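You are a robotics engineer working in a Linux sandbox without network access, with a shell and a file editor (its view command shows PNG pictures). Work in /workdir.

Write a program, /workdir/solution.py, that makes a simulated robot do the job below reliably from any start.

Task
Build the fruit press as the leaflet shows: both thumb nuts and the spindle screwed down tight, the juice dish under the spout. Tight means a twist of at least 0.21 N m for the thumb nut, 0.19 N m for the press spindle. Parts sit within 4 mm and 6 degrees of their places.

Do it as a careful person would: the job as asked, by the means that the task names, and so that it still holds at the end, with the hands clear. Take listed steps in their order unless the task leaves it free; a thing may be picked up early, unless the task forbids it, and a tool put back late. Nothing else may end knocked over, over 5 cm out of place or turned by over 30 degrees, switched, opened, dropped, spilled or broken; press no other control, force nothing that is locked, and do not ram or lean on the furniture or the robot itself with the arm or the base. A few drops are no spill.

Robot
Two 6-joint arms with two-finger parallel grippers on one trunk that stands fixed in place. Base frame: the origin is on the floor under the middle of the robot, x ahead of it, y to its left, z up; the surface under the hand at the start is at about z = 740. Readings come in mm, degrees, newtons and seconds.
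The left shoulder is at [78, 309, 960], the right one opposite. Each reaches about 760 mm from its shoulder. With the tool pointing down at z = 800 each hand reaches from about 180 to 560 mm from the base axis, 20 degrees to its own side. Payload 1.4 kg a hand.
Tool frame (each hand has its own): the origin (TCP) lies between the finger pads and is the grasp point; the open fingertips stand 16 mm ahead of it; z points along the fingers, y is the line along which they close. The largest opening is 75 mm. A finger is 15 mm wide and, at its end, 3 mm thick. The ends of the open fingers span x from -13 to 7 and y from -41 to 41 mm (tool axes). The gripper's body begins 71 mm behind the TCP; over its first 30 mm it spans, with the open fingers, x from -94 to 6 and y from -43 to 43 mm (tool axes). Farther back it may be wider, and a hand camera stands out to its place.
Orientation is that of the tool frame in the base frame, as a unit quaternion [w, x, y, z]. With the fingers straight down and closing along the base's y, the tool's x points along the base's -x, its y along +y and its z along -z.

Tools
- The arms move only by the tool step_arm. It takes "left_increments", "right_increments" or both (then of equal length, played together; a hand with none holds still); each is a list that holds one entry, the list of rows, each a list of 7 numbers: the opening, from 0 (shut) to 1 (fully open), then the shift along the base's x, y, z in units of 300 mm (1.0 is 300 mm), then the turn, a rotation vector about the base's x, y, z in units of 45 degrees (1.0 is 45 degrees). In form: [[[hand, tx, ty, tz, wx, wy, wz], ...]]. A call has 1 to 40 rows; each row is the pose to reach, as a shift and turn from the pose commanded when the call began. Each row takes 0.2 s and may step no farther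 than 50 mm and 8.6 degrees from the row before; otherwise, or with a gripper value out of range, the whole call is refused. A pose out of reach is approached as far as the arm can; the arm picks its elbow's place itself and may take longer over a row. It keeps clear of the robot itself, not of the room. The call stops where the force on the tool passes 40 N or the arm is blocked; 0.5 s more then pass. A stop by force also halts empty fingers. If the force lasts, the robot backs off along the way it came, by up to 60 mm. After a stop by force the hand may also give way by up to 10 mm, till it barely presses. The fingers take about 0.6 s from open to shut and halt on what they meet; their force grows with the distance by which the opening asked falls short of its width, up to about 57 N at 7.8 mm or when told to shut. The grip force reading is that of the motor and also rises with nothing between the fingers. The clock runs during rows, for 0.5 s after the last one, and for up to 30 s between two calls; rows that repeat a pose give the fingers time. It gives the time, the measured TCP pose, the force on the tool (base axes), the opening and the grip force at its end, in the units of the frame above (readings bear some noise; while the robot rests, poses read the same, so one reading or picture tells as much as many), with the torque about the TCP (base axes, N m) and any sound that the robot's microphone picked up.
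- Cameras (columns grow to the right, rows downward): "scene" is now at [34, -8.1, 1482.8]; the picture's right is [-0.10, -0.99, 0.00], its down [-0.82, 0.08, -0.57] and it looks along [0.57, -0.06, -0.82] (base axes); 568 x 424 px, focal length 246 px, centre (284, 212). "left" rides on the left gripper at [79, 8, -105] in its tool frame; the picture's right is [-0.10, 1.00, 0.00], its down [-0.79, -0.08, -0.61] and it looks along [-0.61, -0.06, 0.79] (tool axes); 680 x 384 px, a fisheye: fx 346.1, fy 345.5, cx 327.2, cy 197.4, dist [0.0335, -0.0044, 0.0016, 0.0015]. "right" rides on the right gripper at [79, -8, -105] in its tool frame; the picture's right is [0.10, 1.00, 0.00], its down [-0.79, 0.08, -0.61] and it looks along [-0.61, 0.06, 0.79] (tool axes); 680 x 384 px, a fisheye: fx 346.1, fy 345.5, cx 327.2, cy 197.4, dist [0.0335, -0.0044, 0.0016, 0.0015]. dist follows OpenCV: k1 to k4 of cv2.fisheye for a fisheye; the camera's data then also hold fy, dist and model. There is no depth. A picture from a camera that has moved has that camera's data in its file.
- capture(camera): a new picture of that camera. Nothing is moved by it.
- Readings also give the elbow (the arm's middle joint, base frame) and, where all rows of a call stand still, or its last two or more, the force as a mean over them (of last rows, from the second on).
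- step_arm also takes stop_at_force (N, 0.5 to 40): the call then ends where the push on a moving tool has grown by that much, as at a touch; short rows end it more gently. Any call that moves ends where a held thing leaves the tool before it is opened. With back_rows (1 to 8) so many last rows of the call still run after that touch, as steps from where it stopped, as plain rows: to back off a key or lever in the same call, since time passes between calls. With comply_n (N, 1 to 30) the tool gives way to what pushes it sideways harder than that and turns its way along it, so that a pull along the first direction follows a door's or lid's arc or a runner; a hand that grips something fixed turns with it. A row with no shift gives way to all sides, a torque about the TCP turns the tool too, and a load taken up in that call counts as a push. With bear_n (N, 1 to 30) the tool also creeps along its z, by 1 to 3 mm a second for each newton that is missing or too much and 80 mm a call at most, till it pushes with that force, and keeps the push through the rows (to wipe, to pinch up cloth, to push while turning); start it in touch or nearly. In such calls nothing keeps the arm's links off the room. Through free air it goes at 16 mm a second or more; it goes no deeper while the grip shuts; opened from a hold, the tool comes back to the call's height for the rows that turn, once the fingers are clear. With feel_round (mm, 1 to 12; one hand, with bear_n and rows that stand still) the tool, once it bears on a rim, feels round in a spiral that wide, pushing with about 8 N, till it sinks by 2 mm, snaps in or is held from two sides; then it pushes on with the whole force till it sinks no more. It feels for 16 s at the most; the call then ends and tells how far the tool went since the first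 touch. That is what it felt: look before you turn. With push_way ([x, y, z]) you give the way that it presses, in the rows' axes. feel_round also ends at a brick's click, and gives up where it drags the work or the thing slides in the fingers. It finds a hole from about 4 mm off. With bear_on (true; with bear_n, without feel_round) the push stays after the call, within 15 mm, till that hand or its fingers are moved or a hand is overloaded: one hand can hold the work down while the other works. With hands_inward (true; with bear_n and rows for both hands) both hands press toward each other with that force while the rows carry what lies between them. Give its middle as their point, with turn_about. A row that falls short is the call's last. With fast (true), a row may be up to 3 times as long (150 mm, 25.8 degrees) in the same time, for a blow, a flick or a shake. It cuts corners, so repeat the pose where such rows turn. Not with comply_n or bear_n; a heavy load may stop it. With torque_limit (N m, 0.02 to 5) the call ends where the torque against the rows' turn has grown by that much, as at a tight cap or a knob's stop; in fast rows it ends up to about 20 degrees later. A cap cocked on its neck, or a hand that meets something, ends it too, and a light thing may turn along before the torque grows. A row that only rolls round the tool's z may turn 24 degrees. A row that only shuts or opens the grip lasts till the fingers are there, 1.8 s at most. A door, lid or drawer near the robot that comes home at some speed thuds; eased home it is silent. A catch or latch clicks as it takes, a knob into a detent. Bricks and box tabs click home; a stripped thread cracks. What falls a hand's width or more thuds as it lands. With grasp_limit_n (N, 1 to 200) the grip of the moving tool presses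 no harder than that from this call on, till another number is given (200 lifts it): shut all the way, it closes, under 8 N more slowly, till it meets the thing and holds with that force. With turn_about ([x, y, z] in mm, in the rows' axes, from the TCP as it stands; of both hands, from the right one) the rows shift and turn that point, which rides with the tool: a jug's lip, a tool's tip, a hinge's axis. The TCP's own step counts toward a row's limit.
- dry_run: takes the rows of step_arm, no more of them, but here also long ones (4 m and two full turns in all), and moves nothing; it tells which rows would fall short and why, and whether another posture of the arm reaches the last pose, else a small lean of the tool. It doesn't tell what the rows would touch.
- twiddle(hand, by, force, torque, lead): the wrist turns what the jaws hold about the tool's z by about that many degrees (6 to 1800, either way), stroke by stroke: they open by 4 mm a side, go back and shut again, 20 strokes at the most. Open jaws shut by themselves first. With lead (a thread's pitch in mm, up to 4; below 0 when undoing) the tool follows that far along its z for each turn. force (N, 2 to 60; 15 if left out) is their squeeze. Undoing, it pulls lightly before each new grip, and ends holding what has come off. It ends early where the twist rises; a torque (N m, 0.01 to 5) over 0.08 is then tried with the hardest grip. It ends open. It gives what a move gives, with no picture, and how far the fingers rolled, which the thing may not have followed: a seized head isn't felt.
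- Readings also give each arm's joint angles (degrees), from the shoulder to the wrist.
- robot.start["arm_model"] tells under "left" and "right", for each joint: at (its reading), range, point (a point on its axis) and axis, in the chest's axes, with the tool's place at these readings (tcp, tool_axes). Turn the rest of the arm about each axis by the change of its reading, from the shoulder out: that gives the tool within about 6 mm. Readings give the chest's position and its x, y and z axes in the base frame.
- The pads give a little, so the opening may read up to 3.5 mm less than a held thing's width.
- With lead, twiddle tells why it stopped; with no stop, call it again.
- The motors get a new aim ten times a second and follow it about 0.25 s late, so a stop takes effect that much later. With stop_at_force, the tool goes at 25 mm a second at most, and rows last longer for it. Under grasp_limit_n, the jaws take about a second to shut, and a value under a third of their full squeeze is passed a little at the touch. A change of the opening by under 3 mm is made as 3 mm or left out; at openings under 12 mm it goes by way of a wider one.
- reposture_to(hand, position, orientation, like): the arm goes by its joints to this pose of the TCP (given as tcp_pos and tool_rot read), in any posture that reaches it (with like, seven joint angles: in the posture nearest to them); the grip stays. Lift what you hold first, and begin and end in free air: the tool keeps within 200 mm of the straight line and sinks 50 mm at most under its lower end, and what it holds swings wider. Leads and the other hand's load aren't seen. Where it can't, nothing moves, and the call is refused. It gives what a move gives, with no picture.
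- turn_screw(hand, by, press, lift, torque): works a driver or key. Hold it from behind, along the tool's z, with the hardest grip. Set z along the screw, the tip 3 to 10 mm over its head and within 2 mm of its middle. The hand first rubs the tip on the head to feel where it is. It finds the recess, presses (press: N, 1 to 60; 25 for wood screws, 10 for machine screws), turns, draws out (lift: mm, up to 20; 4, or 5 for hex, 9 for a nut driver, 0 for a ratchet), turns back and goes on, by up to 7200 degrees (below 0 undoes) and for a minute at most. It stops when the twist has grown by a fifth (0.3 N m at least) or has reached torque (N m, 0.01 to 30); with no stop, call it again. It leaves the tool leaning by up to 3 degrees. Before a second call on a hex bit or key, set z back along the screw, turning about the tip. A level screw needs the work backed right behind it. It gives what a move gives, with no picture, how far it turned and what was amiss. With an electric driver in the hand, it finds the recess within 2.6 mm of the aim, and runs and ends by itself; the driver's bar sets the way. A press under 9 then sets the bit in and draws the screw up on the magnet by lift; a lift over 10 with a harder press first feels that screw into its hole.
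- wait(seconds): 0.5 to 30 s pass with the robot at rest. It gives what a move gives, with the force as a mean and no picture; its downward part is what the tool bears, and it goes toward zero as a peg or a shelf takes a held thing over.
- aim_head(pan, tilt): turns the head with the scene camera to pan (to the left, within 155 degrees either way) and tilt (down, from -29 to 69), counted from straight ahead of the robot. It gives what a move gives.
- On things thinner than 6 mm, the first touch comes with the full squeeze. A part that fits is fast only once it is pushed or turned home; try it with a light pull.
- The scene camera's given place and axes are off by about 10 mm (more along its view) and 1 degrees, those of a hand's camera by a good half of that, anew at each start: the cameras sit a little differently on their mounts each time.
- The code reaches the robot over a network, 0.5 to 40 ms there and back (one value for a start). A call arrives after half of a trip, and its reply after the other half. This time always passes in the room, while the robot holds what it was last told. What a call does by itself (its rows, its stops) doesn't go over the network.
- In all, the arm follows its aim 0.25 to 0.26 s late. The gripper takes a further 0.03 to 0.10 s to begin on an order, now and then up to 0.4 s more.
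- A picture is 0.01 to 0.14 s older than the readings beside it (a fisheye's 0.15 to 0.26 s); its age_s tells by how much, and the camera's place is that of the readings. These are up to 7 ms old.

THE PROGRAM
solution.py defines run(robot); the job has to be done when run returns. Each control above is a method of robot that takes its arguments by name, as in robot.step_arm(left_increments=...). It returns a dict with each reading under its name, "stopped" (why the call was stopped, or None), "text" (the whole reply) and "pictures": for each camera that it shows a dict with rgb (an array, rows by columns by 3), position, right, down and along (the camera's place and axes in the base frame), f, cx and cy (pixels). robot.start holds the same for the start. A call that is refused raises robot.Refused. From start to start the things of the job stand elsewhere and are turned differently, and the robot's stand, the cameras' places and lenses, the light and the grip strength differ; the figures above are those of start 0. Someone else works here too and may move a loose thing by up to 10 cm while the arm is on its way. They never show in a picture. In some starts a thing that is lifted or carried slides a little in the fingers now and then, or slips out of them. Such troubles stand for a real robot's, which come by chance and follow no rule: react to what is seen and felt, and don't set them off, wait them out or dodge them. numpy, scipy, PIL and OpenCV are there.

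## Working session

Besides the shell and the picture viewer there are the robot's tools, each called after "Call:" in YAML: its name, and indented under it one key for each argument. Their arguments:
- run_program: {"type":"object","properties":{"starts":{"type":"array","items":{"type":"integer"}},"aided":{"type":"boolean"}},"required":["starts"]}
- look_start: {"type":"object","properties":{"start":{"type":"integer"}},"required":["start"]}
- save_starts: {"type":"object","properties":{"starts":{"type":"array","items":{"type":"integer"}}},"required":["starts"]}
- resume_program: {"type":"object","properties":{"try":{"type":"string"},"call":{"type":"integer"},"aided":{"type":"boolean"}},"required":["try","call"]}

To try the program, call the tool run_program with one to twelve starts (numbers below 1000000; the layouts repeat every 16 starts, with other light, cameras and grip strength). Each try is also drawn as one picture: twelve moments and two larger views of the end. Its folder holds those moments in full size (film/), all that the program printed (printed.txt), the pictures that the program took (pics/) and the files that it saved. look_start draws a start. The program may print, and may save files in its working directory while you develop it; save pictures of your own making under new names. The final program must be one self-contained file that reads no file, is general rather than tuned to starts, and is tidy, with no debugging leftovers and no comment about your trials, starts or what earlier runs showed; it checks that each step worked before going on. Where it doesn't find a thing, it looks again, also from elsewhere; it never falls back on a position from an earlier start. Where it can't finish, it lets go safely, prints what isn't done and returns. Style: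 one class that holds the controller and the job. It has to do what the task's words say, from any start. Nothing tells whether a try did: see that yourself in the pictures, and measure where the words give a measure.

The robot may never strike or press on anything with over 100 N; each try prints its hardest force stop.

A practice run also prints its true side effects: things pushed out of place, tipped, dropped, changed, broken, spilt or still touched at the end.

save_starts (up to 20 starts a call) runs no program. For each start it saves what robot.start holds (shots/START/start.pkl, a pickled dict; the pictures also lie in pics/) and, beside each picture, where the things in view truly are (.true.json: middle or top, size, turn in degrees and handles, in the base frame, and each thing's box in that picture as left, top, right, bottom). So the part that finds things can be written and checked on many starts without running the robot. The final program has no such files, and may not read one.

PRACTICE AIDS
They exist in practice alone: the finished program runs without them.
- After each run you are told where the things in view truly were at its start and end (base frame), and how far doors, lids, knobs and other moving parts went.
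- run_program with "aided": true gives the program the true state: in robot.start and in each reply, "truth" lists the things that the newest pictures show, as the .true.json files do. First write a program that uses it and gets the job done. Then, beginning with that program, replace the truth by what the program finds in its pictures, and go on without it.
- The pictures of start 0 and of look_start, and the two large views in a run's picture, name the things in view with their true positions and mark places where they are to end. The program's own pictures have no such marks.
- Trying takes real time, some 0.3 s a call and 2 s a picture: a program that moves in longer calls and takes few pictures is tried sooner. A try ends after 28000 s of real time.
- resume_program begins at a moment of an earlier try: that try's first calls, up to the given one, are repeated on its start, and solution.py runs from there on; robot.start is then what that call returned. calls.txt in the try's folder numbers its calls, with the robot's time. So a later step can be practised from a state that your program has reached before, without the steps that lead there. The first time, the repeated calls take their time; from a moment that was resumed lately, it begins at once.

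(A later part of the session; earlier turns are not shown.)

```bash
cd /workdir && cat src/f_find.py src/g_screws.py src/h_job.py src/z_run.py
```

```text
    # -- finding the press ------------------------------------------------------------------------
    def spot_press(self, pan):
        """The fit of the press at the greenest place that the head sees."""
        self.note(self.robot.aim_head(pan=pan, tilt=55))
        time.sleep(0.3)
        picture = self.robot.capture(camera="scene")["pictures"]["scene"]
        view = make_view(picture, given_place(picture))
        green = (view.soft[..., 1] - view.soft[..., 0]) / (view.soft.mean(axis=2) + 20)
        row, column = np.unravel_index(cv2.GaussianBlur(np.minimum(green, 0.3), (0, 0), 7).argmax(), green.shape)
        middle = on_level(view, (column, row), BLOCK_HEIGHT - 10) + 8 * UP
        return max((locate([view], PRESS, shift(*middle) @ spin(2, yaw), scatter(9, 9, 9, 1, 1, 6), tries=1)
                    for yaw in range(0, 360, 15)), key=lambda f: f.count)

    def calibrate(self, arm, settled):
        """Learn the arm's errors from views of the press; tells in how many it was found."""
        found = 0
        for swing, slant, distance in CALIBRATION:
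            view = self.go_look(arm, self.press()[:3, 3] + 3 * UP, distance, swing * arm.side, slant)
            self.learn_fingers(view)
            if not settled and not found:
                ways = [locate([view], PRESS, self.press() @ half, scatter(16, 16, 12, 2, 2, 3)) for half in HALVES]
                self.state[3] += 180 * (ways[1].count > ways[0].count)
                log("halves", [(f.share, f.count) for f in ways])
            found += self.learn_press(view)
            log("cal", arm.name, self.last_fit.share, self.last_fit.count)
        self.park(arm)
        return found

    def find_press(self):
        """Find the press with the head, then measure it and the arms with the hands' cameras."""
        for pan in (0, 20, -20):
            spot = self.spot_press(pan)
            log("spot", spot.share, spot.count, spot.pose[:3, 3], bearing(spot.pose[:, 0]))
            if spot.share < 0.35:
                continue
            self.state[[0, 1, 3]] = *spot.pose[:2, 3], bearing(spot.pose[:, 0])
            self.spread[[0, 1, 3], [0, 1, 3]] += 15 ** 2, 15 ** 2, 2 ** 2
            self.unseen = placed(UNSEEN, shift(*self.state[:3])).solids
            if self.calibrate(self.right, False) > 2 and self.calibrate(self.left, True) > 2:
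                log("state", self.state[:6], self.state[6:42].reshape(-1, 6))
                return
        raise Trouble("the press is not to be seen")

    # -- finding the parts ------------------------------------------------------------------------
    def table(self):
        return self.state[2] + TABLE

    def all(self, *sorts):
        return [thing for thing in self.things if any(thing.kind is sort for sort in sorts)]

    def loose(self, sort):
        return [thing for thing in self.all(sort) if thing.seat is None]

    def all_sure(self):
        return all(thing.sure for thing in self.things)

    def trays(self):
        return self.all(TRAY, RACK, CADDY)

    def floor_at(self, point):
        """The height of the table, the tray or the press's board there."""
        floors = [(self.press() @ shift(-35.8), (108.8, 123.6), BOARD - TABLE)]
        floors += [(tray.pose, (151, 137), TRAY_FLOOR) for tray in self.trays()]
        return self.table() + next((height for t, size, height in floors
                                    if (np.abs(apply(inverse(t), point)[:2]) < size).all()), 0)

    def confirm(self, views, model, start, spread, others):
        """Fit a shape in the three views that show it best."""
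        def worth(view):
            return len(visible_edges(view, model, start, others)) / np.linalg.norm(view.place[:3, 3] - start[:3, 3])
        return locate(sorted(views, key=worth)[:-4:-1], model, start, spread, others)

    def leads(self, sort, views):
        """The places where something with the tint and the size of a kind lies, each with its lie, likeliest first."""
        known = placed(FRAME, self.press()).solids + self.solids(*self.trays())
        masks, leads = [clear_pixels(view, known, self.table() + 4) for view in views], []
        for way in sort.lies:
            value, seen = top_view(views, masks, self.table() + 3 + way.level, sort.tint)
            if sort is TRAY:
                value = np.clip(value, *np.percentile(value[seen > 0], (25, 85)))
            leads += [(merit, place, way) for merit, place in spots(value, seen, sort.shape, way, 7 if sort is STAVE else 4)]
        return [lead[1:] for lead in sorted(leads, key=lambda lead: -lead[0])]

    def guesses(self, sort, views):
        """Fits of a kind of thing at the places where one may lie, each with its lie, the best first."""
        others, fits = placed(PRESS, self.press()).solids + self.solids(), []
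        for place, way in self.leads(sort, views):
            if sort is TRAY and any(np.linalg.norm(place[:2, 3] - t.pose[:2, 3]) < 250 for t in self.trays()):
                continue
            place = shift(z=self.table() if sort is TRAY else self.floor_at(place[:3, 3])) @ place
            starts = [place @ spin(2, 360 * k / way.guesses) @ way.pose for k in range(way.guesses)]
            sizes = (6, 6, 1, .2, .2, 1.5) if sort is TRAY else (4, 4, 2, 1.5, 1.5, 3.5 + way.guesses / 4)
            fits.append((max((self.confirm(views, sort.shape, start, doubt_of(sort, start, *sizes), others)
                              for start in starts), key=evidence), way))
            if fits[-1][0].share > sort.least + 0.08 and fits[-1][0].count > 80:
                break
        log("hunt", sort.name, " ".join("%.2f/%d" % (f.share, f.count) for f, _ in sorted(fits, key=lambda f: -evidence(f[0]))[:4]))
        return sorted(fits, key=lambda pair: -evidence(pair[0]))

    def look_round(self, point, distance):
        """Pictures of a point on the table from three sides."""
        arm = self.left if point[1] > self.state[1] else self.right
        self.park(self.other(arm))
        views = [self.go_look(arm, point, distance, swing, slant) for swing, slant in ((0, 20), (45, 35), (-45, 35))]
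        for view in views: keep(self, view, "seek")
        return views

    def closer(self, sort, guess):
        """The fit of a thing in pictures from near by, or None if they don't bear the guess out."""
        views = self.look_round(apply(guess.pose, sort.shape.edges[:, :3]).mean(axis=0), 220)
        others, spread = placed(PRESS, self.press()).solids + self.solids(), doubt_of(sort, guess.pose, 3, 3, 2, 2, 2, 3)
        found = self.confirm(views, sort.shape, guess.pose, spread, others)
        fits = [locate([view], sort.shape, found.pose, spread / 3, others) for view in views]
        count = sum(f.count for f in fits)
        log("closer", found.share, [(round(f.share, 2), f.count) for f in fits])
        return found if count > 50 and count > sort.least * sum(f.count / max(f.share, 0.01) for f in fits) else None

    def hunt(self, sort, views):
        """Look through the views for a thing of a kind that is not known yet, and note it if it is there."""
        for found, way in self.guesses(sort, views)[:4]:
            if found.count < 80 or found.share < sort.least + 0.08:
                found = self.closer(sort, found) if sort is not TRAY and found.share > 0.33 else None
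            if found:
                floor = self.table() if sort is TRAY else self.floor_at((found.pose @ inverse(way.pose))[:3, 3])
                found.pose[2, 3] = floor + way.pose[2, 3]
                self.things.append(new_thing(sort, found.pose))
                log("   at", found.pose[:3, 3], "lean", lean(found.pose))
                return True
        return False

    def survey(self, arm):
        """Pictures of the arm's side of the table."""
        self.park(self.other(arm))
        middle = np.append(self.state[:2], self.table())
        middle[:2] += 25 * flat(120 * self.surveys)[:2] * (self.surveys > 0)
        views = [self.go_look(arm, middle + (ahead, aside * arm.side, 0), distance, swing * arm.side, slant)
                 for ahead, aside, distance, swing, slant in SURVEY]
        for view in views: keep(self, view, "survey")
        return views

    def staves_in(self, tray, views):
        """The pose of a tray as its staves tell it, and the poses of the staves that stand in its pockets."""
        others = placed(PRESS, self.press()).solids + self.solids(*self.trays())
        model = join(TRAY.shape, *(placed(STANDING, pocket) for pocket in POCKETS))
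        rack = self.confirm(views, model, tray.pose, scatter(3, 3, 1, .2, .2, .7), others).pose
        rack[2, 3], staves = tray.pose[2, 3], []
        for pocket in POCKETS:
            beside = [s for other in POCKETS if other is not pocket for s in placed(STANDING, rack @ other).solids]
            upright, leaning = (self.confirm(views, STANDING, rack @ pocket, scatter(1, 1, .5, tilt, tilt, .5),
                                             others + beside) for tilt in (0.7, 3.5))
            if leaning.share > max(upright.share + 0.12, 0.55) and leaning.count > 40:
                staves.append(leaning.pose)
            elif upright.share > 0.45 and upright.count > 20:
                staves.append(rack @ pocket)
            LOGF[-1] += " %.2f,%.2f" % (upright.share, leaning.share)
        return rack, staves

    def take_stock(self):
        """Find the leaflet, the trays and all the parts that are not in the press yet."""
        self.unseen = placed(UNSEEN, shift(*self.state[:3])).solids
        views = self.survey(self.right) + self.survey(self.left)
        for thing in [t for t in self.things if not t.sure]:
            views += self.look_round(np.append(thing.pose[:2, 3], self.table()), 300)
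        self.surveys += 1
        self.stock_from(views)

    def stock_from(self, views):
        self.things = [thing for thing in self.things if thing.seat is not None]
        guess = shift(self.state[0] + 140, self.state[1], self.table())
        found = self.confirm(views, LEAFLET.shape, guess, scatter(15, 25, 1, .3, .7, 3), placed(PRESS, self.press()).solids)
        log("leaflet", found.share, offset(guess, found.pose))
        self.things.append(new_thing(LEAFLET, found.pose if found.share > 0.6 else guess))
        if not (self.hunt(TRAY, views) and self.hunt(TRAY, views)):
            raise Trouble("a tray is not to be seen")
        trays = sorted(self.trays(), key=lambda tray: -tray.pose[1, 3])
        for tray in trays:
            tray.pose, tray.kind, tray.shape = tray.pose @ HALVES[int(tray.pose[0, 0] < 0)], CADDY, CADDY.shape
        log("pockets")
        rack, (place, staves) = max(((tray, self.staves_in(tray, views)) for tray in trays), key=lambda t: len(t[1][1]))
        rack.pose, rack.kind, rack.shape = place if staves else rack.pose, RACK, RACK.shape
        self.things += [new_thing(STAVE, stave) for stave in staves]
        for sort, count in PARTS:
            while len(self.all(sort)) < count and self.hunt(sort, views):
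                pass
        self.unseen = []
    # -- screwing ---------------------------------------------------------------------------------
    def sweep(self, arm, thing, points, opening):
        """The tilt and the headings, clockwise, with which an arm can best turn a thing at these points."""
        room, best = self.roomer(arm, self.obstacles(thing), alone=True), SimpleNamespace(score=0, arm=arm)
        headings = self.facing(arm, points[0]) + np.arange(125, -126, -5)
        for tilt in range(0, 66, 5):
            free = [self.merit(arm, room, [pinch(p, heading, tilt) for p in points], opening) > 1 for heading in headings]
            for able, run in itertools.groupby(zip(free, headings), key=lambda pair: pair[0]):
                run = [heading for _, heading in run]
                score = able * (min(run[0] - run[-1], 180) - 2 * tilt + 100)
                way = self.way_in(pinch(points[0], np.mean(run), tilt))
                if score > best.score and len(run) > 8 and self.merit(arm, room, way, opening) > 0:
                    best = SimpleNamespace(score=score, arm=arm, tilt=tilt, first=run[0], last=run[-1])
        return best

    def arc(self, sweep, point, first, last):
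        headings = np.linspace(first, last, int(np.ceil(abs(last - first) / 7.5)) + 1)
        return [self.posture_for(sweep.arm, pinch(point, heading, sweep.tilt)) for heading in headings]

    def twist(self, arm, point):
        """The torque with which the hand turns what it holds clockwise about the upright through point."""
        force, torque = (np.array(self.reading[arm.name + key]) for key in ("_contact_force", "_ft_torque"))
        return (torque + np.cross(self.hand(arm)[:3, 3] - point, force) / 1000)[2]

    def stroke(self, sweep, thing, point, first, last, hard=False, **options):
        """Take hold at one heading, turn to another and let go; gives why it stopped, and the twist at the end."""
        arm, thread = sweep.arm, thing.kind.thread
        here = first + wrap(bearing(self.hand(arm)[:, 1]) - 90 - first + 90) - 90
        blocked = self.send(arm, self.arc(sweep, point, here, first), thread.opening)
        self.jaws(arm, 0, grasp_limit_n=thread.squeeze * (1.4 if hard else 1))
        if blocked or abs(arm.opening - thread.width + 2) > 6:
            raise Trouble("the fingers missed the %s" % thing.kind.name)
        w, t0 = arm.opening, self.twist(arm, point)
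        stopped = self.send(arm, self.arc(sweep, point, first, last), **options)
        twist = self.twist(arm, point)
        log(" w", w, "span", first - last, bool(stopped), "twist", t0, twist, "rest", thing.seat[2, 3] - thing.berth.seat[2, 3], "pinch", (apply(self.hand(arm), (0, 0, 8)) - point).round(1), "F", self.reading[arm.name + "_contact_force"])
        self.jaws(arm, thread.opening)
        return stopped, twist

    def screw(self, thing):
        """Turn a thing that sits on its thread down to its berth, stroke by stroke, till it is tight."""
        thread, home = thing.kind.thread, thing.berth.seat

        def point(seat):
            return apply(self.press() @ seat, (0, 0, thread.height))

        sweep = max((self.sweep(arm, thing, [point(thing.seat), point(home)], thread.opening) for arm in self.arms),
                    key=lambda s: s.score)
        if not sweep.score:
            raise Trouble("no room to turn the %s" % thing.kind.name)
        arm, middle, span = sweep.arm, (sweep.first + sweep.last) / 2, min(sweep.first - sweep.last, 180)
        log("sweep", arm.name, sweep.tilt, sweep.first, sweep.last, "t", self.reading["time"])
        self.park(self.other(arm))
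        self.go(arm, self.way_in(pinch(point(thing.seat), middle, sweep.tilt))[0], thread.opening)
        self.learn_press(self.look(arm))
        way = self.way_in(pinch(point(thing.seat), middle, sweep.tilt))
        if self.glide(arm, list(zip(way[1:], (6, 4, 2))), stop_at_force=18):
            raise Trouble("the hand met something on its way to the %s" % thing.kind.name)
        tight = False
        for _ in range(int((thread.rest / thread.pitch + 3) * 360 / span)):
            stopped, twist = self.stroke(sweep, thing, point(thing.seat), middle + span / 2, middle - span / 2,
                                         torque_limit=0.4)
            thing.seat = shift(z=max(thing.seat[2, 3] - home[2, 3] - thread.pitch * span / 360, 0)) @ home
            if stopped or twist > 0.22:
                for hard, half in ((False, 5.5), (True, 8)):
                    twist = np.median([self.stroke(sweep, thing, point(thing.seat), middle + half, middle - half, hard)[1]
                                       for _ in range(3)])
                    if twist > 1.6 * TIGHT:
                        break
                tight = twist > TIGHT
                if tight:
                    break
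        self.withdraw(arm)
        thing.seat = home
        if not tight or not self.sits(thing):
            raise Trouble("the %s does not get tight" % thing.kind.name)
    # -- the job ----------------------------------------------------------------------------------
    def occupant(self, place):
        return next((thing for thing in self.things if thing.berth is place), None)

    def adopt(self, thing, place, seat):
        """Count a thing that was let go over a berth as part of the press if it is seen to sit there."""
        thing.seat = shift(z=place.kind.thread.rest) @ seat if place.kind.thread else seat
        if self.sits(thing):
            thing.berth, thing.sure = place, True
        else:
            thing.seat = None
        return thing.sure

    def put_in(self, place):
        plan = self.fetch(place)
        arm, thing = plan.arm, plan.thing
        self.glance(arm)
        room = self.roomer(arm, self.obstacles(), alone=True)
        merit, seat = self.placing(arm, room, place, inverse(self.grip(arm)), plan.width)
        seat = seat if merit > 0 and place.kind is not STAVE else plan.seat
        try:
            (self.slide_in if place.kind is DISH else self.enter)(arm, place, seat)
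        except Trouble:
            if self.holds(arm) or np.linalg.norm(self.astray(arm, seat)[:2]) > 15:
                raise
        self.let_go(arm)
        if not self.adopt(thing, place, seat):
            raise Trouble("the %s does not sit in its place" % place.kind.name)

    def clear_hands(self):
        """Get both hands empty and into free air."""
        for arm in self.arms:
            if self.holds(arm):
                self.put_away(arm)
            elif arm.load is not None or arm.asked == 0:
                if arm.load is not None:
                    arm.load.pose, arm.load, arm.burden = self.held(arm), None, 0.0
                self.jaws(arm, arm.opening + 12)
                self.withdraw(arm)
            elif self.roomer(arm, self.obstacles())(self.posture(arm), arm.opening) < 10:
                self.withdraw(arm)

    def persist(self, step, *arguments):
        """Carry out a step, clearing the hands and trying anew where it goes wrong."""
        for left in range(5, -1, -1):
            try:
                if left < 5:
                    self.clear_hands()
                return step(*arguments)
            except (Trouble, self.robot.Refused) as trouble:
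                log("TROUBLE", trouble, "t", self.reading["time"])
                if not left:
                    raise Trouble(trouble)
                print("Trying again: %s." % trouble)

    def install(self, place):
        if self.occupant(place) is None:
            self.put_in(place)
        if place.kind.thread:
            self.screw(self.occupant(place))

    def build(self):
        self.persist(self.find_press)
        self.persist(self.take_stock)
        check(self, "stock")
        for slots in (FIRST_STAVES, OTHER_STAVES):
            for slot in self.slot_order(slots):
                self.persist(self.install, slot)
                check(self, "s%d" % len([t for t in self.things if t.berth]))
        for place in LATER_PARTS:
            self.persist(self.install, place)
            check(self, "s%d" % len([t for t in self.things if t.berth]))

    def run(self):
        try:
            self.build()
            print("The fruit press is built.")
        except Trouble as trouble:
            print("The press is not finished: %s." % trouble)
        for step in (self.clear_hands, lambda: self.park(self.left), lambda: self.park(self.right)):
            try:
                step()
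            except (Trouble, self.robot.Refused) as trouble:
                print("A hand could not be cleared: %s." % trouble)
def run(robot):
    FruitPress(robot).run()
```

```bash
cd /workdir && cat src/f_hands.py
```

```text
    # -- planning a grasp -------------------------------------------------------------------------
    def merit(self, arm, room, poses, opening):
        """How comfortable a series of tool poses is; below zero it cannot be done."""
        postures = [self.posture_for(arm, t) for t in poses]
        least = min(7, min(slack(q) for q in postures) / 2 - 1.5)
        for q in postures:
            least = least if least < 0 else min(least, room(q, opening), max((q[2] - 33) / 2.4, q[2] / 60))
        return least

    def way_in(self, t):
        """The tool poses by which the hand comes to a grasp at t; the first gives a view of it."""
        return [shift(z=30) @ t @ shift(z=-30), shift(z=22) @ t @ shift(z=-10), shift(z=10) @ t, t]

    def at_seat(self, seat, way):
        """The pose of a part that is a step of way (in the press's axes) short of its seat."""
        return self.press() @ shift(*way) @ seat

    def placing(self, arm, room, place, grip, width):
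        """The best merit of putting a part in its berth with a grip, and the seat turned to suit."""
        seats = [place.seat @ turn for turn in place.kind.seatings]
        merits = [self.merit(arm, room, [self.at_seat(seat, way) @ grip for way in place.path[::-1]], width + 5)
                  for seat in seats]
        return max(merits), seats[int(np.argmax(merits))]

    def taking(self, arm, room, sort, grasp, width):
        merit = self.merit(arm, room, [*self.way_in(grasp)[::-1], shift(z=30) @ grasp], width + sort.spare)
        return merit if merit < 0 else min(merit, self.merit(arm, room, [grasp], width + 2))

    def placings(self, place, things, more=(), usable=None):
        """The arms and grips with which a part can be put in a berth, each with its merit and its seat."""
        options = []
        for arm in self.arms:
            room = self.roomer(arm, [*self.obstacles(*things), *more], alone=True)
            for rank, (grip, width, cost) in enumerate(place.kind.grips):
                if usable is None or (arm.side, rank) in usable:
                    merit, seat = self.placing(arm, room, place, grip, width)
                    options += [SimpleNamespace(arm=arm, rank=rank, grip=grip, width=width, room=merit, seat=seat,
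                                                cost=cost + 0.01 * abs(lean(grip) - 150))] * int(merit > 0)
        return options

    def plan_for(self, thing, options, takings, where=None):
        """The option that leaves the most room at both ends and a view of the thing, or None.

        takings remembers the merits of taking the thing; where is a pose to suppose for it.
        """
        where = thing.pose if where is None else where
        sort, solids, best = thing.kind, self.obstacles(thing), None
        rooms = {arm.side: self.roomer(arm, solids, alone=True) for arm in self.arms}
        for option, (number, turn) in itertools.product(options, enumerate(sort.turns)):
            arm, grasp, key = option.arm, where @ turn @ option.grip, (option.arm.side, option.rank, number)
            if key not in takings:
                takings[key] = self.taking(arm, rooms[arm.side], sort, grasp, option.width)
            score = (min(takings[key], option.room) + 0.15 * (takings[key] + option.room) - option.cost
                     - 1.5 / (0.2 + max(takings[key], 0)) + 3 * (arm.side * (where[1, 3] - self.state[1]) > 0))
            if takings[key] > 0 and (best is None or score > best.score):
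                eye, points = apply(shift(z=10) @ grasp, arm.mount[:3, 3]), apply(grasp, [(0, 0, 2), (4, 0, 8)])
                score -= 4 * hidden(solids, np.zeros((0, 4)), eye, points).mean()
                if best is None or score > best.score:
                    best = SimpleNamespace(**vars(option), thing=thing, turn=turn, score=score, merits=(takings[key], option.room))
        return best

    def neighbours(self, place):
        """The solids of the staves that will stand beside a stave's slot."""
        return [s for turn in (-72, -36, 36, 72) if place.kind is STAVE
                for s in placed(STAVE.shape, self.press() @ spin(2, turn) @ place.seat).solids]

    def plan(self, place, things):
        """Choose a part for a berth, and how to take it, so that the other berths can still be filled."""
        later = [b for b in BERTHS if b.kind is place.kind and b is not place and self.occupant(b) is None]
        takings, table = [{} for _ in things], []
        for goal in [place, *later][:len(things)]:
            options = self.placings(goal, things, self.neighbours(goal) if table else ())
            table.append([self.plan_for(thing, options, known) for thing, known in zip(things, takings)])
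        worth = np.array([[plan.score if plan else -30 for plan in plans] for plans in table], float)
        worth[0] *= np.where(worth[0] > -30, 3, 30)
        return table[0][linear_sum_assignment(worth, maximize=True)[1][0]]

    def slot_order(self, slots):
        """The slots that would be hardest to reach among their neighbours come first, then the far ones."""
        def ease(slot):
            options = self.placings(slot, staves, self.neighbours(slot))
            plans = [self.plan_for(stave, options, known) for stave, known in zip(staves, takings)]
            best = max([plan.room - plan.cost for plan in plans if plan], default=-9)
            return min(best, 3) - 0.001 * (self.press() @ slot.seat)[0, 3]
        staves = self.loose(STAVE)
        takings = [{} for _ in staves]
        return sorted(slots, key=ease)

    def stations(self, thing):
        """Free places on and between the trays, as berths in which to set a thing down; those for standing first."""
        sort, stack, random = thing.kind, stacked(self.obstacles(thing)), np.random.default_rng(len(self.things))
        corners = np.vstack([apply(tray.pose, TRAY.shape.edges[:, :3])[:, :2] for tray in self.trays()])
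        for way in sort.lies:
            for spot in random.uniform(corners.min(axis=0), corners.max(axis=0), (250, 2)):
                floor = shift(*spot, self.floor_at((*spot, 0)))
                rest = floor @ spin(2, random.uniform(0, 360)) @ way.pose
                ground = np.vstack([apply(rest, sort.shape.edges[:, :3])[:, :2], spot])
                if gaps(stack, np.insert(ground, [2, 2], [floor[2, 3] + 12, 0], axis=1)).min() > 11:
                    yield berth(sort, inverse(self.press()) @ rest, 0, [], np.outer((20, 0), UP))

    def relay(self, thing, place):
        """A plan for setting a thing down elsewhere, from where it can go on to a berth in one or two moves."""
        sort, takings = thing.kind, {}
        anyhow = [SimpleNamespace(arm=arm, rank=rank, grip=grip, width=width, room=0, cost=0)
                  for arm in self.arms for rank, (grip, width, _) in enumerate(sort.grips)]
        self.plan_for(thing, anyhow, takings)
        usable = {key[:2] for key, merit in takings.items() if merit > 0}
        goals, plans = [self.placings(place, [thing])], []
        for station in self.stations(thing) if usable else ():
            plan = self.plan_for(thing, self.placings(station, [thing], usable=usable), takings)
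            plans += [(plan, self.press() @ station.seat)] * int(plan is not None and plan.room > 0.8)
            if len(plans) == 60:
                break
        uprights = [station for station in self.stations(thing) if lean(station.seat) < 1]
        goals.append([option for station in uprights[::1 + len(uprights) // 6] for option in self.placings(station, [thing])])
        for options in goals:
            onward = [(self.plan_for(thing, options, {}, rest), plan) for plan, rest in plans]
            pairs = [(min(then.score, plan.score + 6), plan) for then, plan in onward if then]
            if pairs:
                return max(pairs, key=lambda pair: pair[0])[1]
        return None

    # -- taking -----------------------------------------------------------------------------------
    def presence(self, view, thing, spread):
        """The fit of a thing near where it is thought to be, with the number of its edge samples that are in sight."""
        model = STANDING if thing.kind is STAVE and lean(thing.pose) < 30 else thing.shape
        others = placed(PRESS, self.press()).solids + self.solids(thing)
        return locate([view], model, thing.pose, spread, others), len(visible_edges(view, model, thing.pose, others))

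    def sight(self, plan, view, spread):
        """Correct the pose of the thing that the hand is about to take; gives the covariance that is left."""
        thing = plan.thing
        for wider in (1, 4):
            found, shown = self.presence(view, thing, wider * spread)
            log("sight", thing.kind.name, found.share, found.count, offset(thing.pose, found.pose)); keep(self, view, "pre", SimpleNamespace(kind=thing.kind, pose=found.pose, seat=None))
            if found.share > min(thing.kind.least - 0.05, 0.5) and found.count >= 10:
                roll = spin(2, bearing((inverse(thing.pose) @ found.pose)[:, 0]) * (thing.kind is SPINDLE))
                thing.pose, plan.grip, plan.seat = found.pose, inverse(roll) @ plan.grip, plan.seat @ roll
                return found.spread
            if shown < 25:
                return spread
        thing.sure = False
        raise Trouble("the %s is not where it was" % thing.kind.name)

    def approach(self, plan):
        """Bring the open hand over a thing, looking at it on the way; tells whether all lies as the plan supposed."""
        arm, thing, sort = plan.arm, plan.thing, plan.thing.kind
        thing.pose = thing.pose @ plan.turn
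        before = thing.pose @ plan.grip
        self.park(self.other(arm))
        self.go(arm, self.way_in(before)[0], min(plan.width + sort.spare, WIDEST))
        view = self.look(arm)
        spread = self.sight(plan, view, doubt_of(sort, thing.pose, 3.5, 3.5, 2, 1, 1, 2.5))
        for other in [t for t in self.things if t is not thing and t.seat is None and t.kind.grips]:
            if np.linalg.norm((other.pose - thing.pose)[:3, 3]) < 200:
                found, shown = self.presence(view, other, doubt_of(other.kind, other.pose, 4, 4, 2, 1, 1, 2))
                other.sure = shown < 45 or found.share > 0.27
                if shown >= 45 and found.share < .45: log("neighbour", other.kind.name, found.share, shown)
        if (np.abs(offset(before, thing.pose @ plan.grip)) > (8, 8, 8, 12, 12, 12)).any() or not self.all_sure():
            return False
        thing.sure, before = False, thing.pose @ plan.grip
        if self.glide(arm, list(zip(self.way_in(before)[1:3], (6, 4))), stop_at_force=18):
            raise Trouble("the hand met something on its way to the %s" % sort.name)
        self.sight(plan, self.look(arm), 2 * spread + scatter(1, 1, 1, .3, .3, .5))
        thing.sure = (np.abs(offset(before, thing.pose @ plan.grip)) > (5, 5, 5, 9, 9, 9)).any()
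        return not thing.sure

    def home_in(self, arm, goal):
        """Lower the hand to a pose, making up for what the soft joints leave undone."""
        aim = shift(z=-1.5) @ goal
        for _ in range(3):
            if self.glide(arm, [(aim, 2)], stop_at_force=18):
                raise Trouble("the %s hand met something" % arm.name)
            miss = offset(goal, self.hand(arm))[:3]
            log(" home", miss)
            if np.abs(miss - 0.7 * UP).max() < 1.7:
                break
            aim = shift(*np.clip(-0.7 * miss, -4, 4)) @ aim

    def grasp(self, plan):
        """Shut the fingers on the thing that the hand has come to, and lift it."""
        arm, thing, sort = plan.arm, plan.thing, plan.thing.kind
        self.home_in(arm, thing.pose @ plan.grip)
        self.jaws(arm, 0, grasp_limit_n=sort.squeeze)
        pads = plan.grip @ shift(z=8)
        slip = offset(shift(z=8), inverse(self.hand(arm)) @ thing.pose @ pads)
        log("grasp", slip.round(1), "w", arm.opening)
        if not -4.5 < arm.opening - plan.width < 2.5:
            raise Trouble("the fingers missed the %s" % sort.name)
        arm.grip, arm.load = nudge(shift(z=8), slip * (1, 0, 1, 0, 1, 0)) @ inverse(pads), thing
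        arm.width, arm.burden = arm.opening, sort.weight
        self.state[GRIP], self.spread[GRIP], self.spread[:, GRIP] = 0, 0, 0
        self.doubt_grip(arm, 1.5, 1.5, sort.wobble)
        under_spout = sort is DISH and np.linalg.norm(self.astray(arm, LATER_PARTS[-1].seat)[:2]) < 20
        out = shift(*self.press()[:3, 0] * -22 * under_spout) @ self.hand(arm)
        room = self.roomer(arm, self.obstacles())
        higher = [shift(z=lift) @ out for lift in (50, 70, 90)]
        higher = itertools.takewhile(lambda t: self.merit(arm, room, [t], arm.opening) > 1, higher)
        if self.glide(arm, [(out, 3)] * int(under_spout) + [(shift(z=32) @ out, 4)] + [(t, 10) for t in higher]):
            raise Trouble("the %s did not come up" % sort.name)

    def fetch(self, place):
        """Take up a part for a berth, first moving it elsewhere if no grip suits; gives the plan that was followed."""
        for _ in range(6):
            if not self.loose(place.kind) or not self.all_sure():
                self.take_stock()
            things = self.loose(place.kind)
            things = [thing for thing in things if lean(thing.pose) > 30][:1] or things
            if not things:
                raise Trouble("no %s is to be seen" % place.kind.name)
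            direct = self.plan(place, things)
            plan = direct or next(filter(None, (self.relay(thing, place) for thing in things)), None)
            if plan is None:
                things[0].sure = False
                raise Trouble("no grip suits the %s" % place.kind.name)
            log("==", "" if direct else "RELAY", place.kind.name, plan.arm.name, "w", plan.width, "tilt", 180 - lean(plan.grip), "pinch", apply(plan.grip, (0, 0, 8)).round(), "merits", *plan.merits, "at", plan.seat[:2, 3], "t", self.reading["time"])
            if self.approach(plan):
                self.grasp(plan)
                if direct:
                    return plan
                self.set_down(plan.arm, plan.seat)
        raise Trouble("the %s cannot be taken" % place.kind.name)

    def doubt_grip(self, arm, slide, swing, wobble):
        """Allow that the held thing has slid or swung between the pads, or has moved in a way that they resist."""
        carry, wobble = lever(self.grip(arm)[:3, 3] - 8 * UP), min(wobble, arm.load.kind.wobble)
        self.spread[GRIP, GRIP] += carry @ scatter(slide, min(0.6 * wobble, 1), slide, wobble, swing, wobble) @ carry.T

    def holds(self, arm):
        return arm.load is not None and arm.opening > max(arm.width - 6, 4)

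    # -- placing ----------------------------------------------------------------------------------
    def measure(self, arm, view):
        """Find the held thing and the press in the same picture."""
        if not self.holds(arm):
            raise Trouble("the %s has slipped out" % arm.load.kind.name)
        press = self.learn_press(view); s1 = self.last_fit.share, self.last_fit.count
        others = placed(PRESS, self.press()).solids + self.solids(arm.load)
        noise, spread = scatter(.15, .15, .4, .15, .15, .3), self.spread
        found = self.learn(view, arm.load.shape, lambda state: self.held(arm, state), noise, others, 0.5)
        log(" see", view.arm.name[0], press, *s1, found, self.last_fit.share, self.last_fit.count, "grip", self.state[GRIP].round(1), "sd", doubt(self, arm).round(1))
        if not found and (view.arm is arm or len(visible_edges(view, arm.load.shape, self.held(arm), others)) > 40):
            self.spread = spread.copy()
            self.doubt_grip(arm, 4, 8, 6)
            found = self.learn(view, arm.load.shape, lambda state: self.held(arm, state), noise, others, 0.6)
            log(" wide", found, self.last_fit.share, self.last_fit.count, "grip", self.state[GRIP].round(1))
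            self.spread = self.spread if found or view.arm is arm else spread
        keep(self, view, "hover", arm.load)
        return np.array([press, found], int)

    def hand_at(self, arm, seat, way):
        return self.at_seat(seat, way) @ inverse(self.grip(arm))

    def astray(self, arm, seat):
        """How far the held thing is from its seat, in the press's axes."""
        return offset(seat, inverse(self.press()) @ self.held(arm))

    def glance(self, arm):
        """See whether the held thing has slid in the fingers."""
        self.doubt_grip(arm, 1.3, 2.3, min(0.4 * arm.load.kind.wobble, 0.6))
        return self.measure(arm, self.look(arm))

    def bring(self, arm, seat, way):
        """Carry the held thing to a step of way short of its seat."""
        self.go(arm, self.hand_at(arm, seat, way), lifts=(18, 10, 30, 3))
        self.glance(arm)
        self.glide(arm, [(self.hand_at(arm, seat, way), 3)])

    def line_up(self, arm, seat, way, marks):
        """Measure the held thing, which hovers a step of way short of its seat, from three sides."""
        for _ in range(3):
            found, shun = 0, bearing(self.camera(arm)[:3, 2] - self.camera(arm)[:3, 1])
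            for _ in range(2):
                view = self.go_look(self.other(arm), apply(self.at_seat(seat, way), marks), 220, 0, 50, shun=shun)
                found += self.measure(arm, view)
                shun = bearing(view.place[:3, 2])
            aside, found = found[1], found + self.measure(arm, self.look(arm))
            log("lined up", self.astray(arm, seat).round(1))
            if not found.all() or (arm.load.kind is SPINDLE and not aside):
                break
            if (np.abs(self.astray(arm, seat) - np.append(way, (0, 0, 0))) < (7, 7, 9, 4, 4, 10)).all():
                return
            self.park(self.other(arm))
            self.bring(arm, seat, way)
        raise Trouble("the %s is not seen over its place" % arm.load.kind.name)

    def circle_down(self, arm, seat, high, low, sway, trim):
        """Lower the held thing between two heights over its seat, circling a little so that it finds its way."""
        heights = np.linspace(high, low, 6 * round((high - low) / 3) + 1)
        ways = [sway * flat(60 * k) + height * UP for k, height in enumerate(heights[:-1])] + [low * UP]
        stopped = self.glide(arm, [(self.hand_at(arm, seat, way + trim), 3) for way in ways], stop_at_force=14)
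        log("circled", bool(stopped), self.astray(arm, seat).round(1), "trim", trim, "F", self.reading[arm.name + "_contact_force"])
        return self.astray(arm, seat)[:3]

    def enter(self, arm, place, seat):
        """Start the held thing into what receives it, and lower it to where it is let go."""
        rim, hover, inside = place.rim, (place.rim + 8) * UP, place.rim - place.depth
        self.bring(arm, seat, hover)
        for sway in (0.9, 1.4, 2.0, 2.6):
            self.line_up(arm, seat, hover, place.marks)
            self.glide(arm, [(self.hand_at(arm, seat, hover + 5 * UP), 3)])
            trim = np.clip(self.circle_down(arm, seat, rim + 11, rim + 5, sway, np.zeros(3)), -4, 4) * (-0.8, -0.8, 0)
            if self.circle_down(arm, seat, rim + 4, rim - 8, sway, trim)[2] > inside - 1:
                self.circle_down(arm, seat, rim - 8, rim - 11.5, sway, trim)
            self.glance(arm)
            if place.kind.thread:
                self.measure(arm, self.look(self.other(arm)))
            log("entered", self.astray(arm, seat).round(1), "needs", inside)
            if self.astray(arm, seat)[2] < inside:
                break
            self.glide(arm, [(self.hand_at(arm, seat, hover + 3 * UP), 3)])
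            self.doubt_grip(arm, 1, 2, 0.3)
        else:
            raise Trouble("the %s does not go in" % place.kind.name)
        if place.path[-1, 2] == 0:
            legs = [(self.hand_at(arm, seat, 10 * UP), 4), (self.hand_at(arm, seat, -3 * UP), 2)]
            stopped = self.glide(arm, legs, stop_at_force=12)
            log("down", bool(stopped), self.astray(arm, seat).round(1))
            if self.astray(arm, seat)[2] > 8:
                raise Trouble("the %s does not go down" % place.kind.name)

    def slide_in(self, arm, place, seat):
        """Set the held thing down short of its seat and slide it there."""
        aside = place.path[0] * (1, 1, 0)
        self.bring(arm, seat, aside + 10 * UP)
        self.line_up(arm, seat, aside + 10 * UP, place.marks)
        self.glide(arm, [(self.hand_at(arm, seat, aside - 2.5 * UP), 2)], stop_at_force=12)
        aim = -1.0 * UP
        for _ in range(4):
            self.glide(arm, [(self.hand_at(arm, seat, aim), 2)], stop_at_force=12)
            self.glance(arm)
            self.measure(arm, self.look(self.other(arm)))
            miss = self.astray(arm, seat)[:3]
            log("slid", miss)
            if np.linalg.norm(miss[:2]) < 1.3:
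                return
            aim = aim - np.clip(0.8 * miss, -3, 3) * (1, 1, 0)

    def let_go(self, arm):
        """Open the fingers a little and draw them away."""
        thing, arm.burden = arm.load, 0.0
        if thing.kind.weight > 1:
            self.send(arm, [self.posture(arm)] * 3)
        self.jaws(arm, arm.opening + (6 if thing.kind is STAVE else 10))
        thing.pose, arm.load = self.held(arm), None
        self.withdraw(arm)

    def withdraw(self, arm):
        legs = zip(self.way_in(self.hand(arm))[2::-1], (3, 5, 8))
        self.glide(arm, list(itertools.takewhile(lambda leg: slack(self.posture_for(arm, leg[0])) > 0, legs)))

    def set_down(self, arm, seat):
        """Put the held thing on a free place, given in the press's frame."""
        thing = arm.load
        self.park(self.other(arm))
        self.bring(arm, seat, 12 * UP)
        self.glide(arm, [(self.hand_at(arm, seat, -4.5 * UP), 2)], stop_at_force=10)
        log("set down", self.astray(arm, seat).round(1))
        self.let_go(arm)
        thing.pose[2, 3], thing.sure = (self.press() @ seat)[2, 3], True

    def put_away(self, arm):
        """Set the held thing down on the free place that is nearest to where it was taken from."""
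        thing, grip, origin = arm.load, inverse(self.grip(arm)), inverse(self.press()) @ arm.load.pose
        self.glide(arm, [(t, 4) for t in (shift(z=lift) @ self.hand(arm) for lift in (15, 30))
                         if slack(self.posture_for(arm, t)) > 0], stop_at_force=18)
        room = self.roomer(arm, self.obstacles(), alone=True)
        for station in sorted(self.stations(thing), key=lambda s: lean(s.seat) + np.linalg.norm((s.seat - origin)[:2, 3]) / 10):
            merit, seat = self.placing(arm, room, station, grip, arm.opening + 5)
            if merit > 1:
                return self.set_down(arm, seat)
        raise Trouble("there is no place to set the %s down" % thing.kind.name)

    def inspect(self, thing, views):
        """How far a thing lies from its seat, in the press's axes, or None if it is not seen there."""
        for view in views:
            self.learn_press(view)
        start = self.where(thing)
        model = stave_shape(SLOT_DEPTH) if thing.kind is STAVE else thing.shape
        sizes = (.3, .3, 3, 1.5, 1.5, 1) if thing.kind is STAVE else (1.5, 1.5, 3, 2, 2, 1)
        result = locate(views, model, start, doubt_of(thing.kind, start, *sizes),
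                        placed(PRESS, self.press()).solids + self.solids(thing))
        miss = offset(thing.seat, inverse(self.press()) @ result.pose)
        log("inspect", thing.kind.name, result.share, result.count, miss.round(1))
        for view in views: keep(self, view, "after", SimpleNamespace(kind=thing.kind, pose=result.pose, seat=None))
        return miss if result.share > 0.45 and result.count > 18 else None

    def sits(self, thing):
        """Whether a thing is seen in its seat, from where the hands are or else from two more sides."""
        def good(miss):
            reach = 3.0 if thing.kind is DISH else 4.5
            return miss is not None and np.linalg.norm(miss[:2]) < reach and abs(miss[2]) < 5 and max(abs(miss[3:5])) < 6

        if good(self.inspect(thing, [self.look(arm) for arm in self.arms])):
            return True
        points = apply(self.where(thing), thing.shape.edges[::9, :3] * (1.2, 1.2, 1))
        return good(self.inspect(thing, [self.go_look(arm, points, 210, 0, 45, skip=[thing]) for arm in self.arms]))
```

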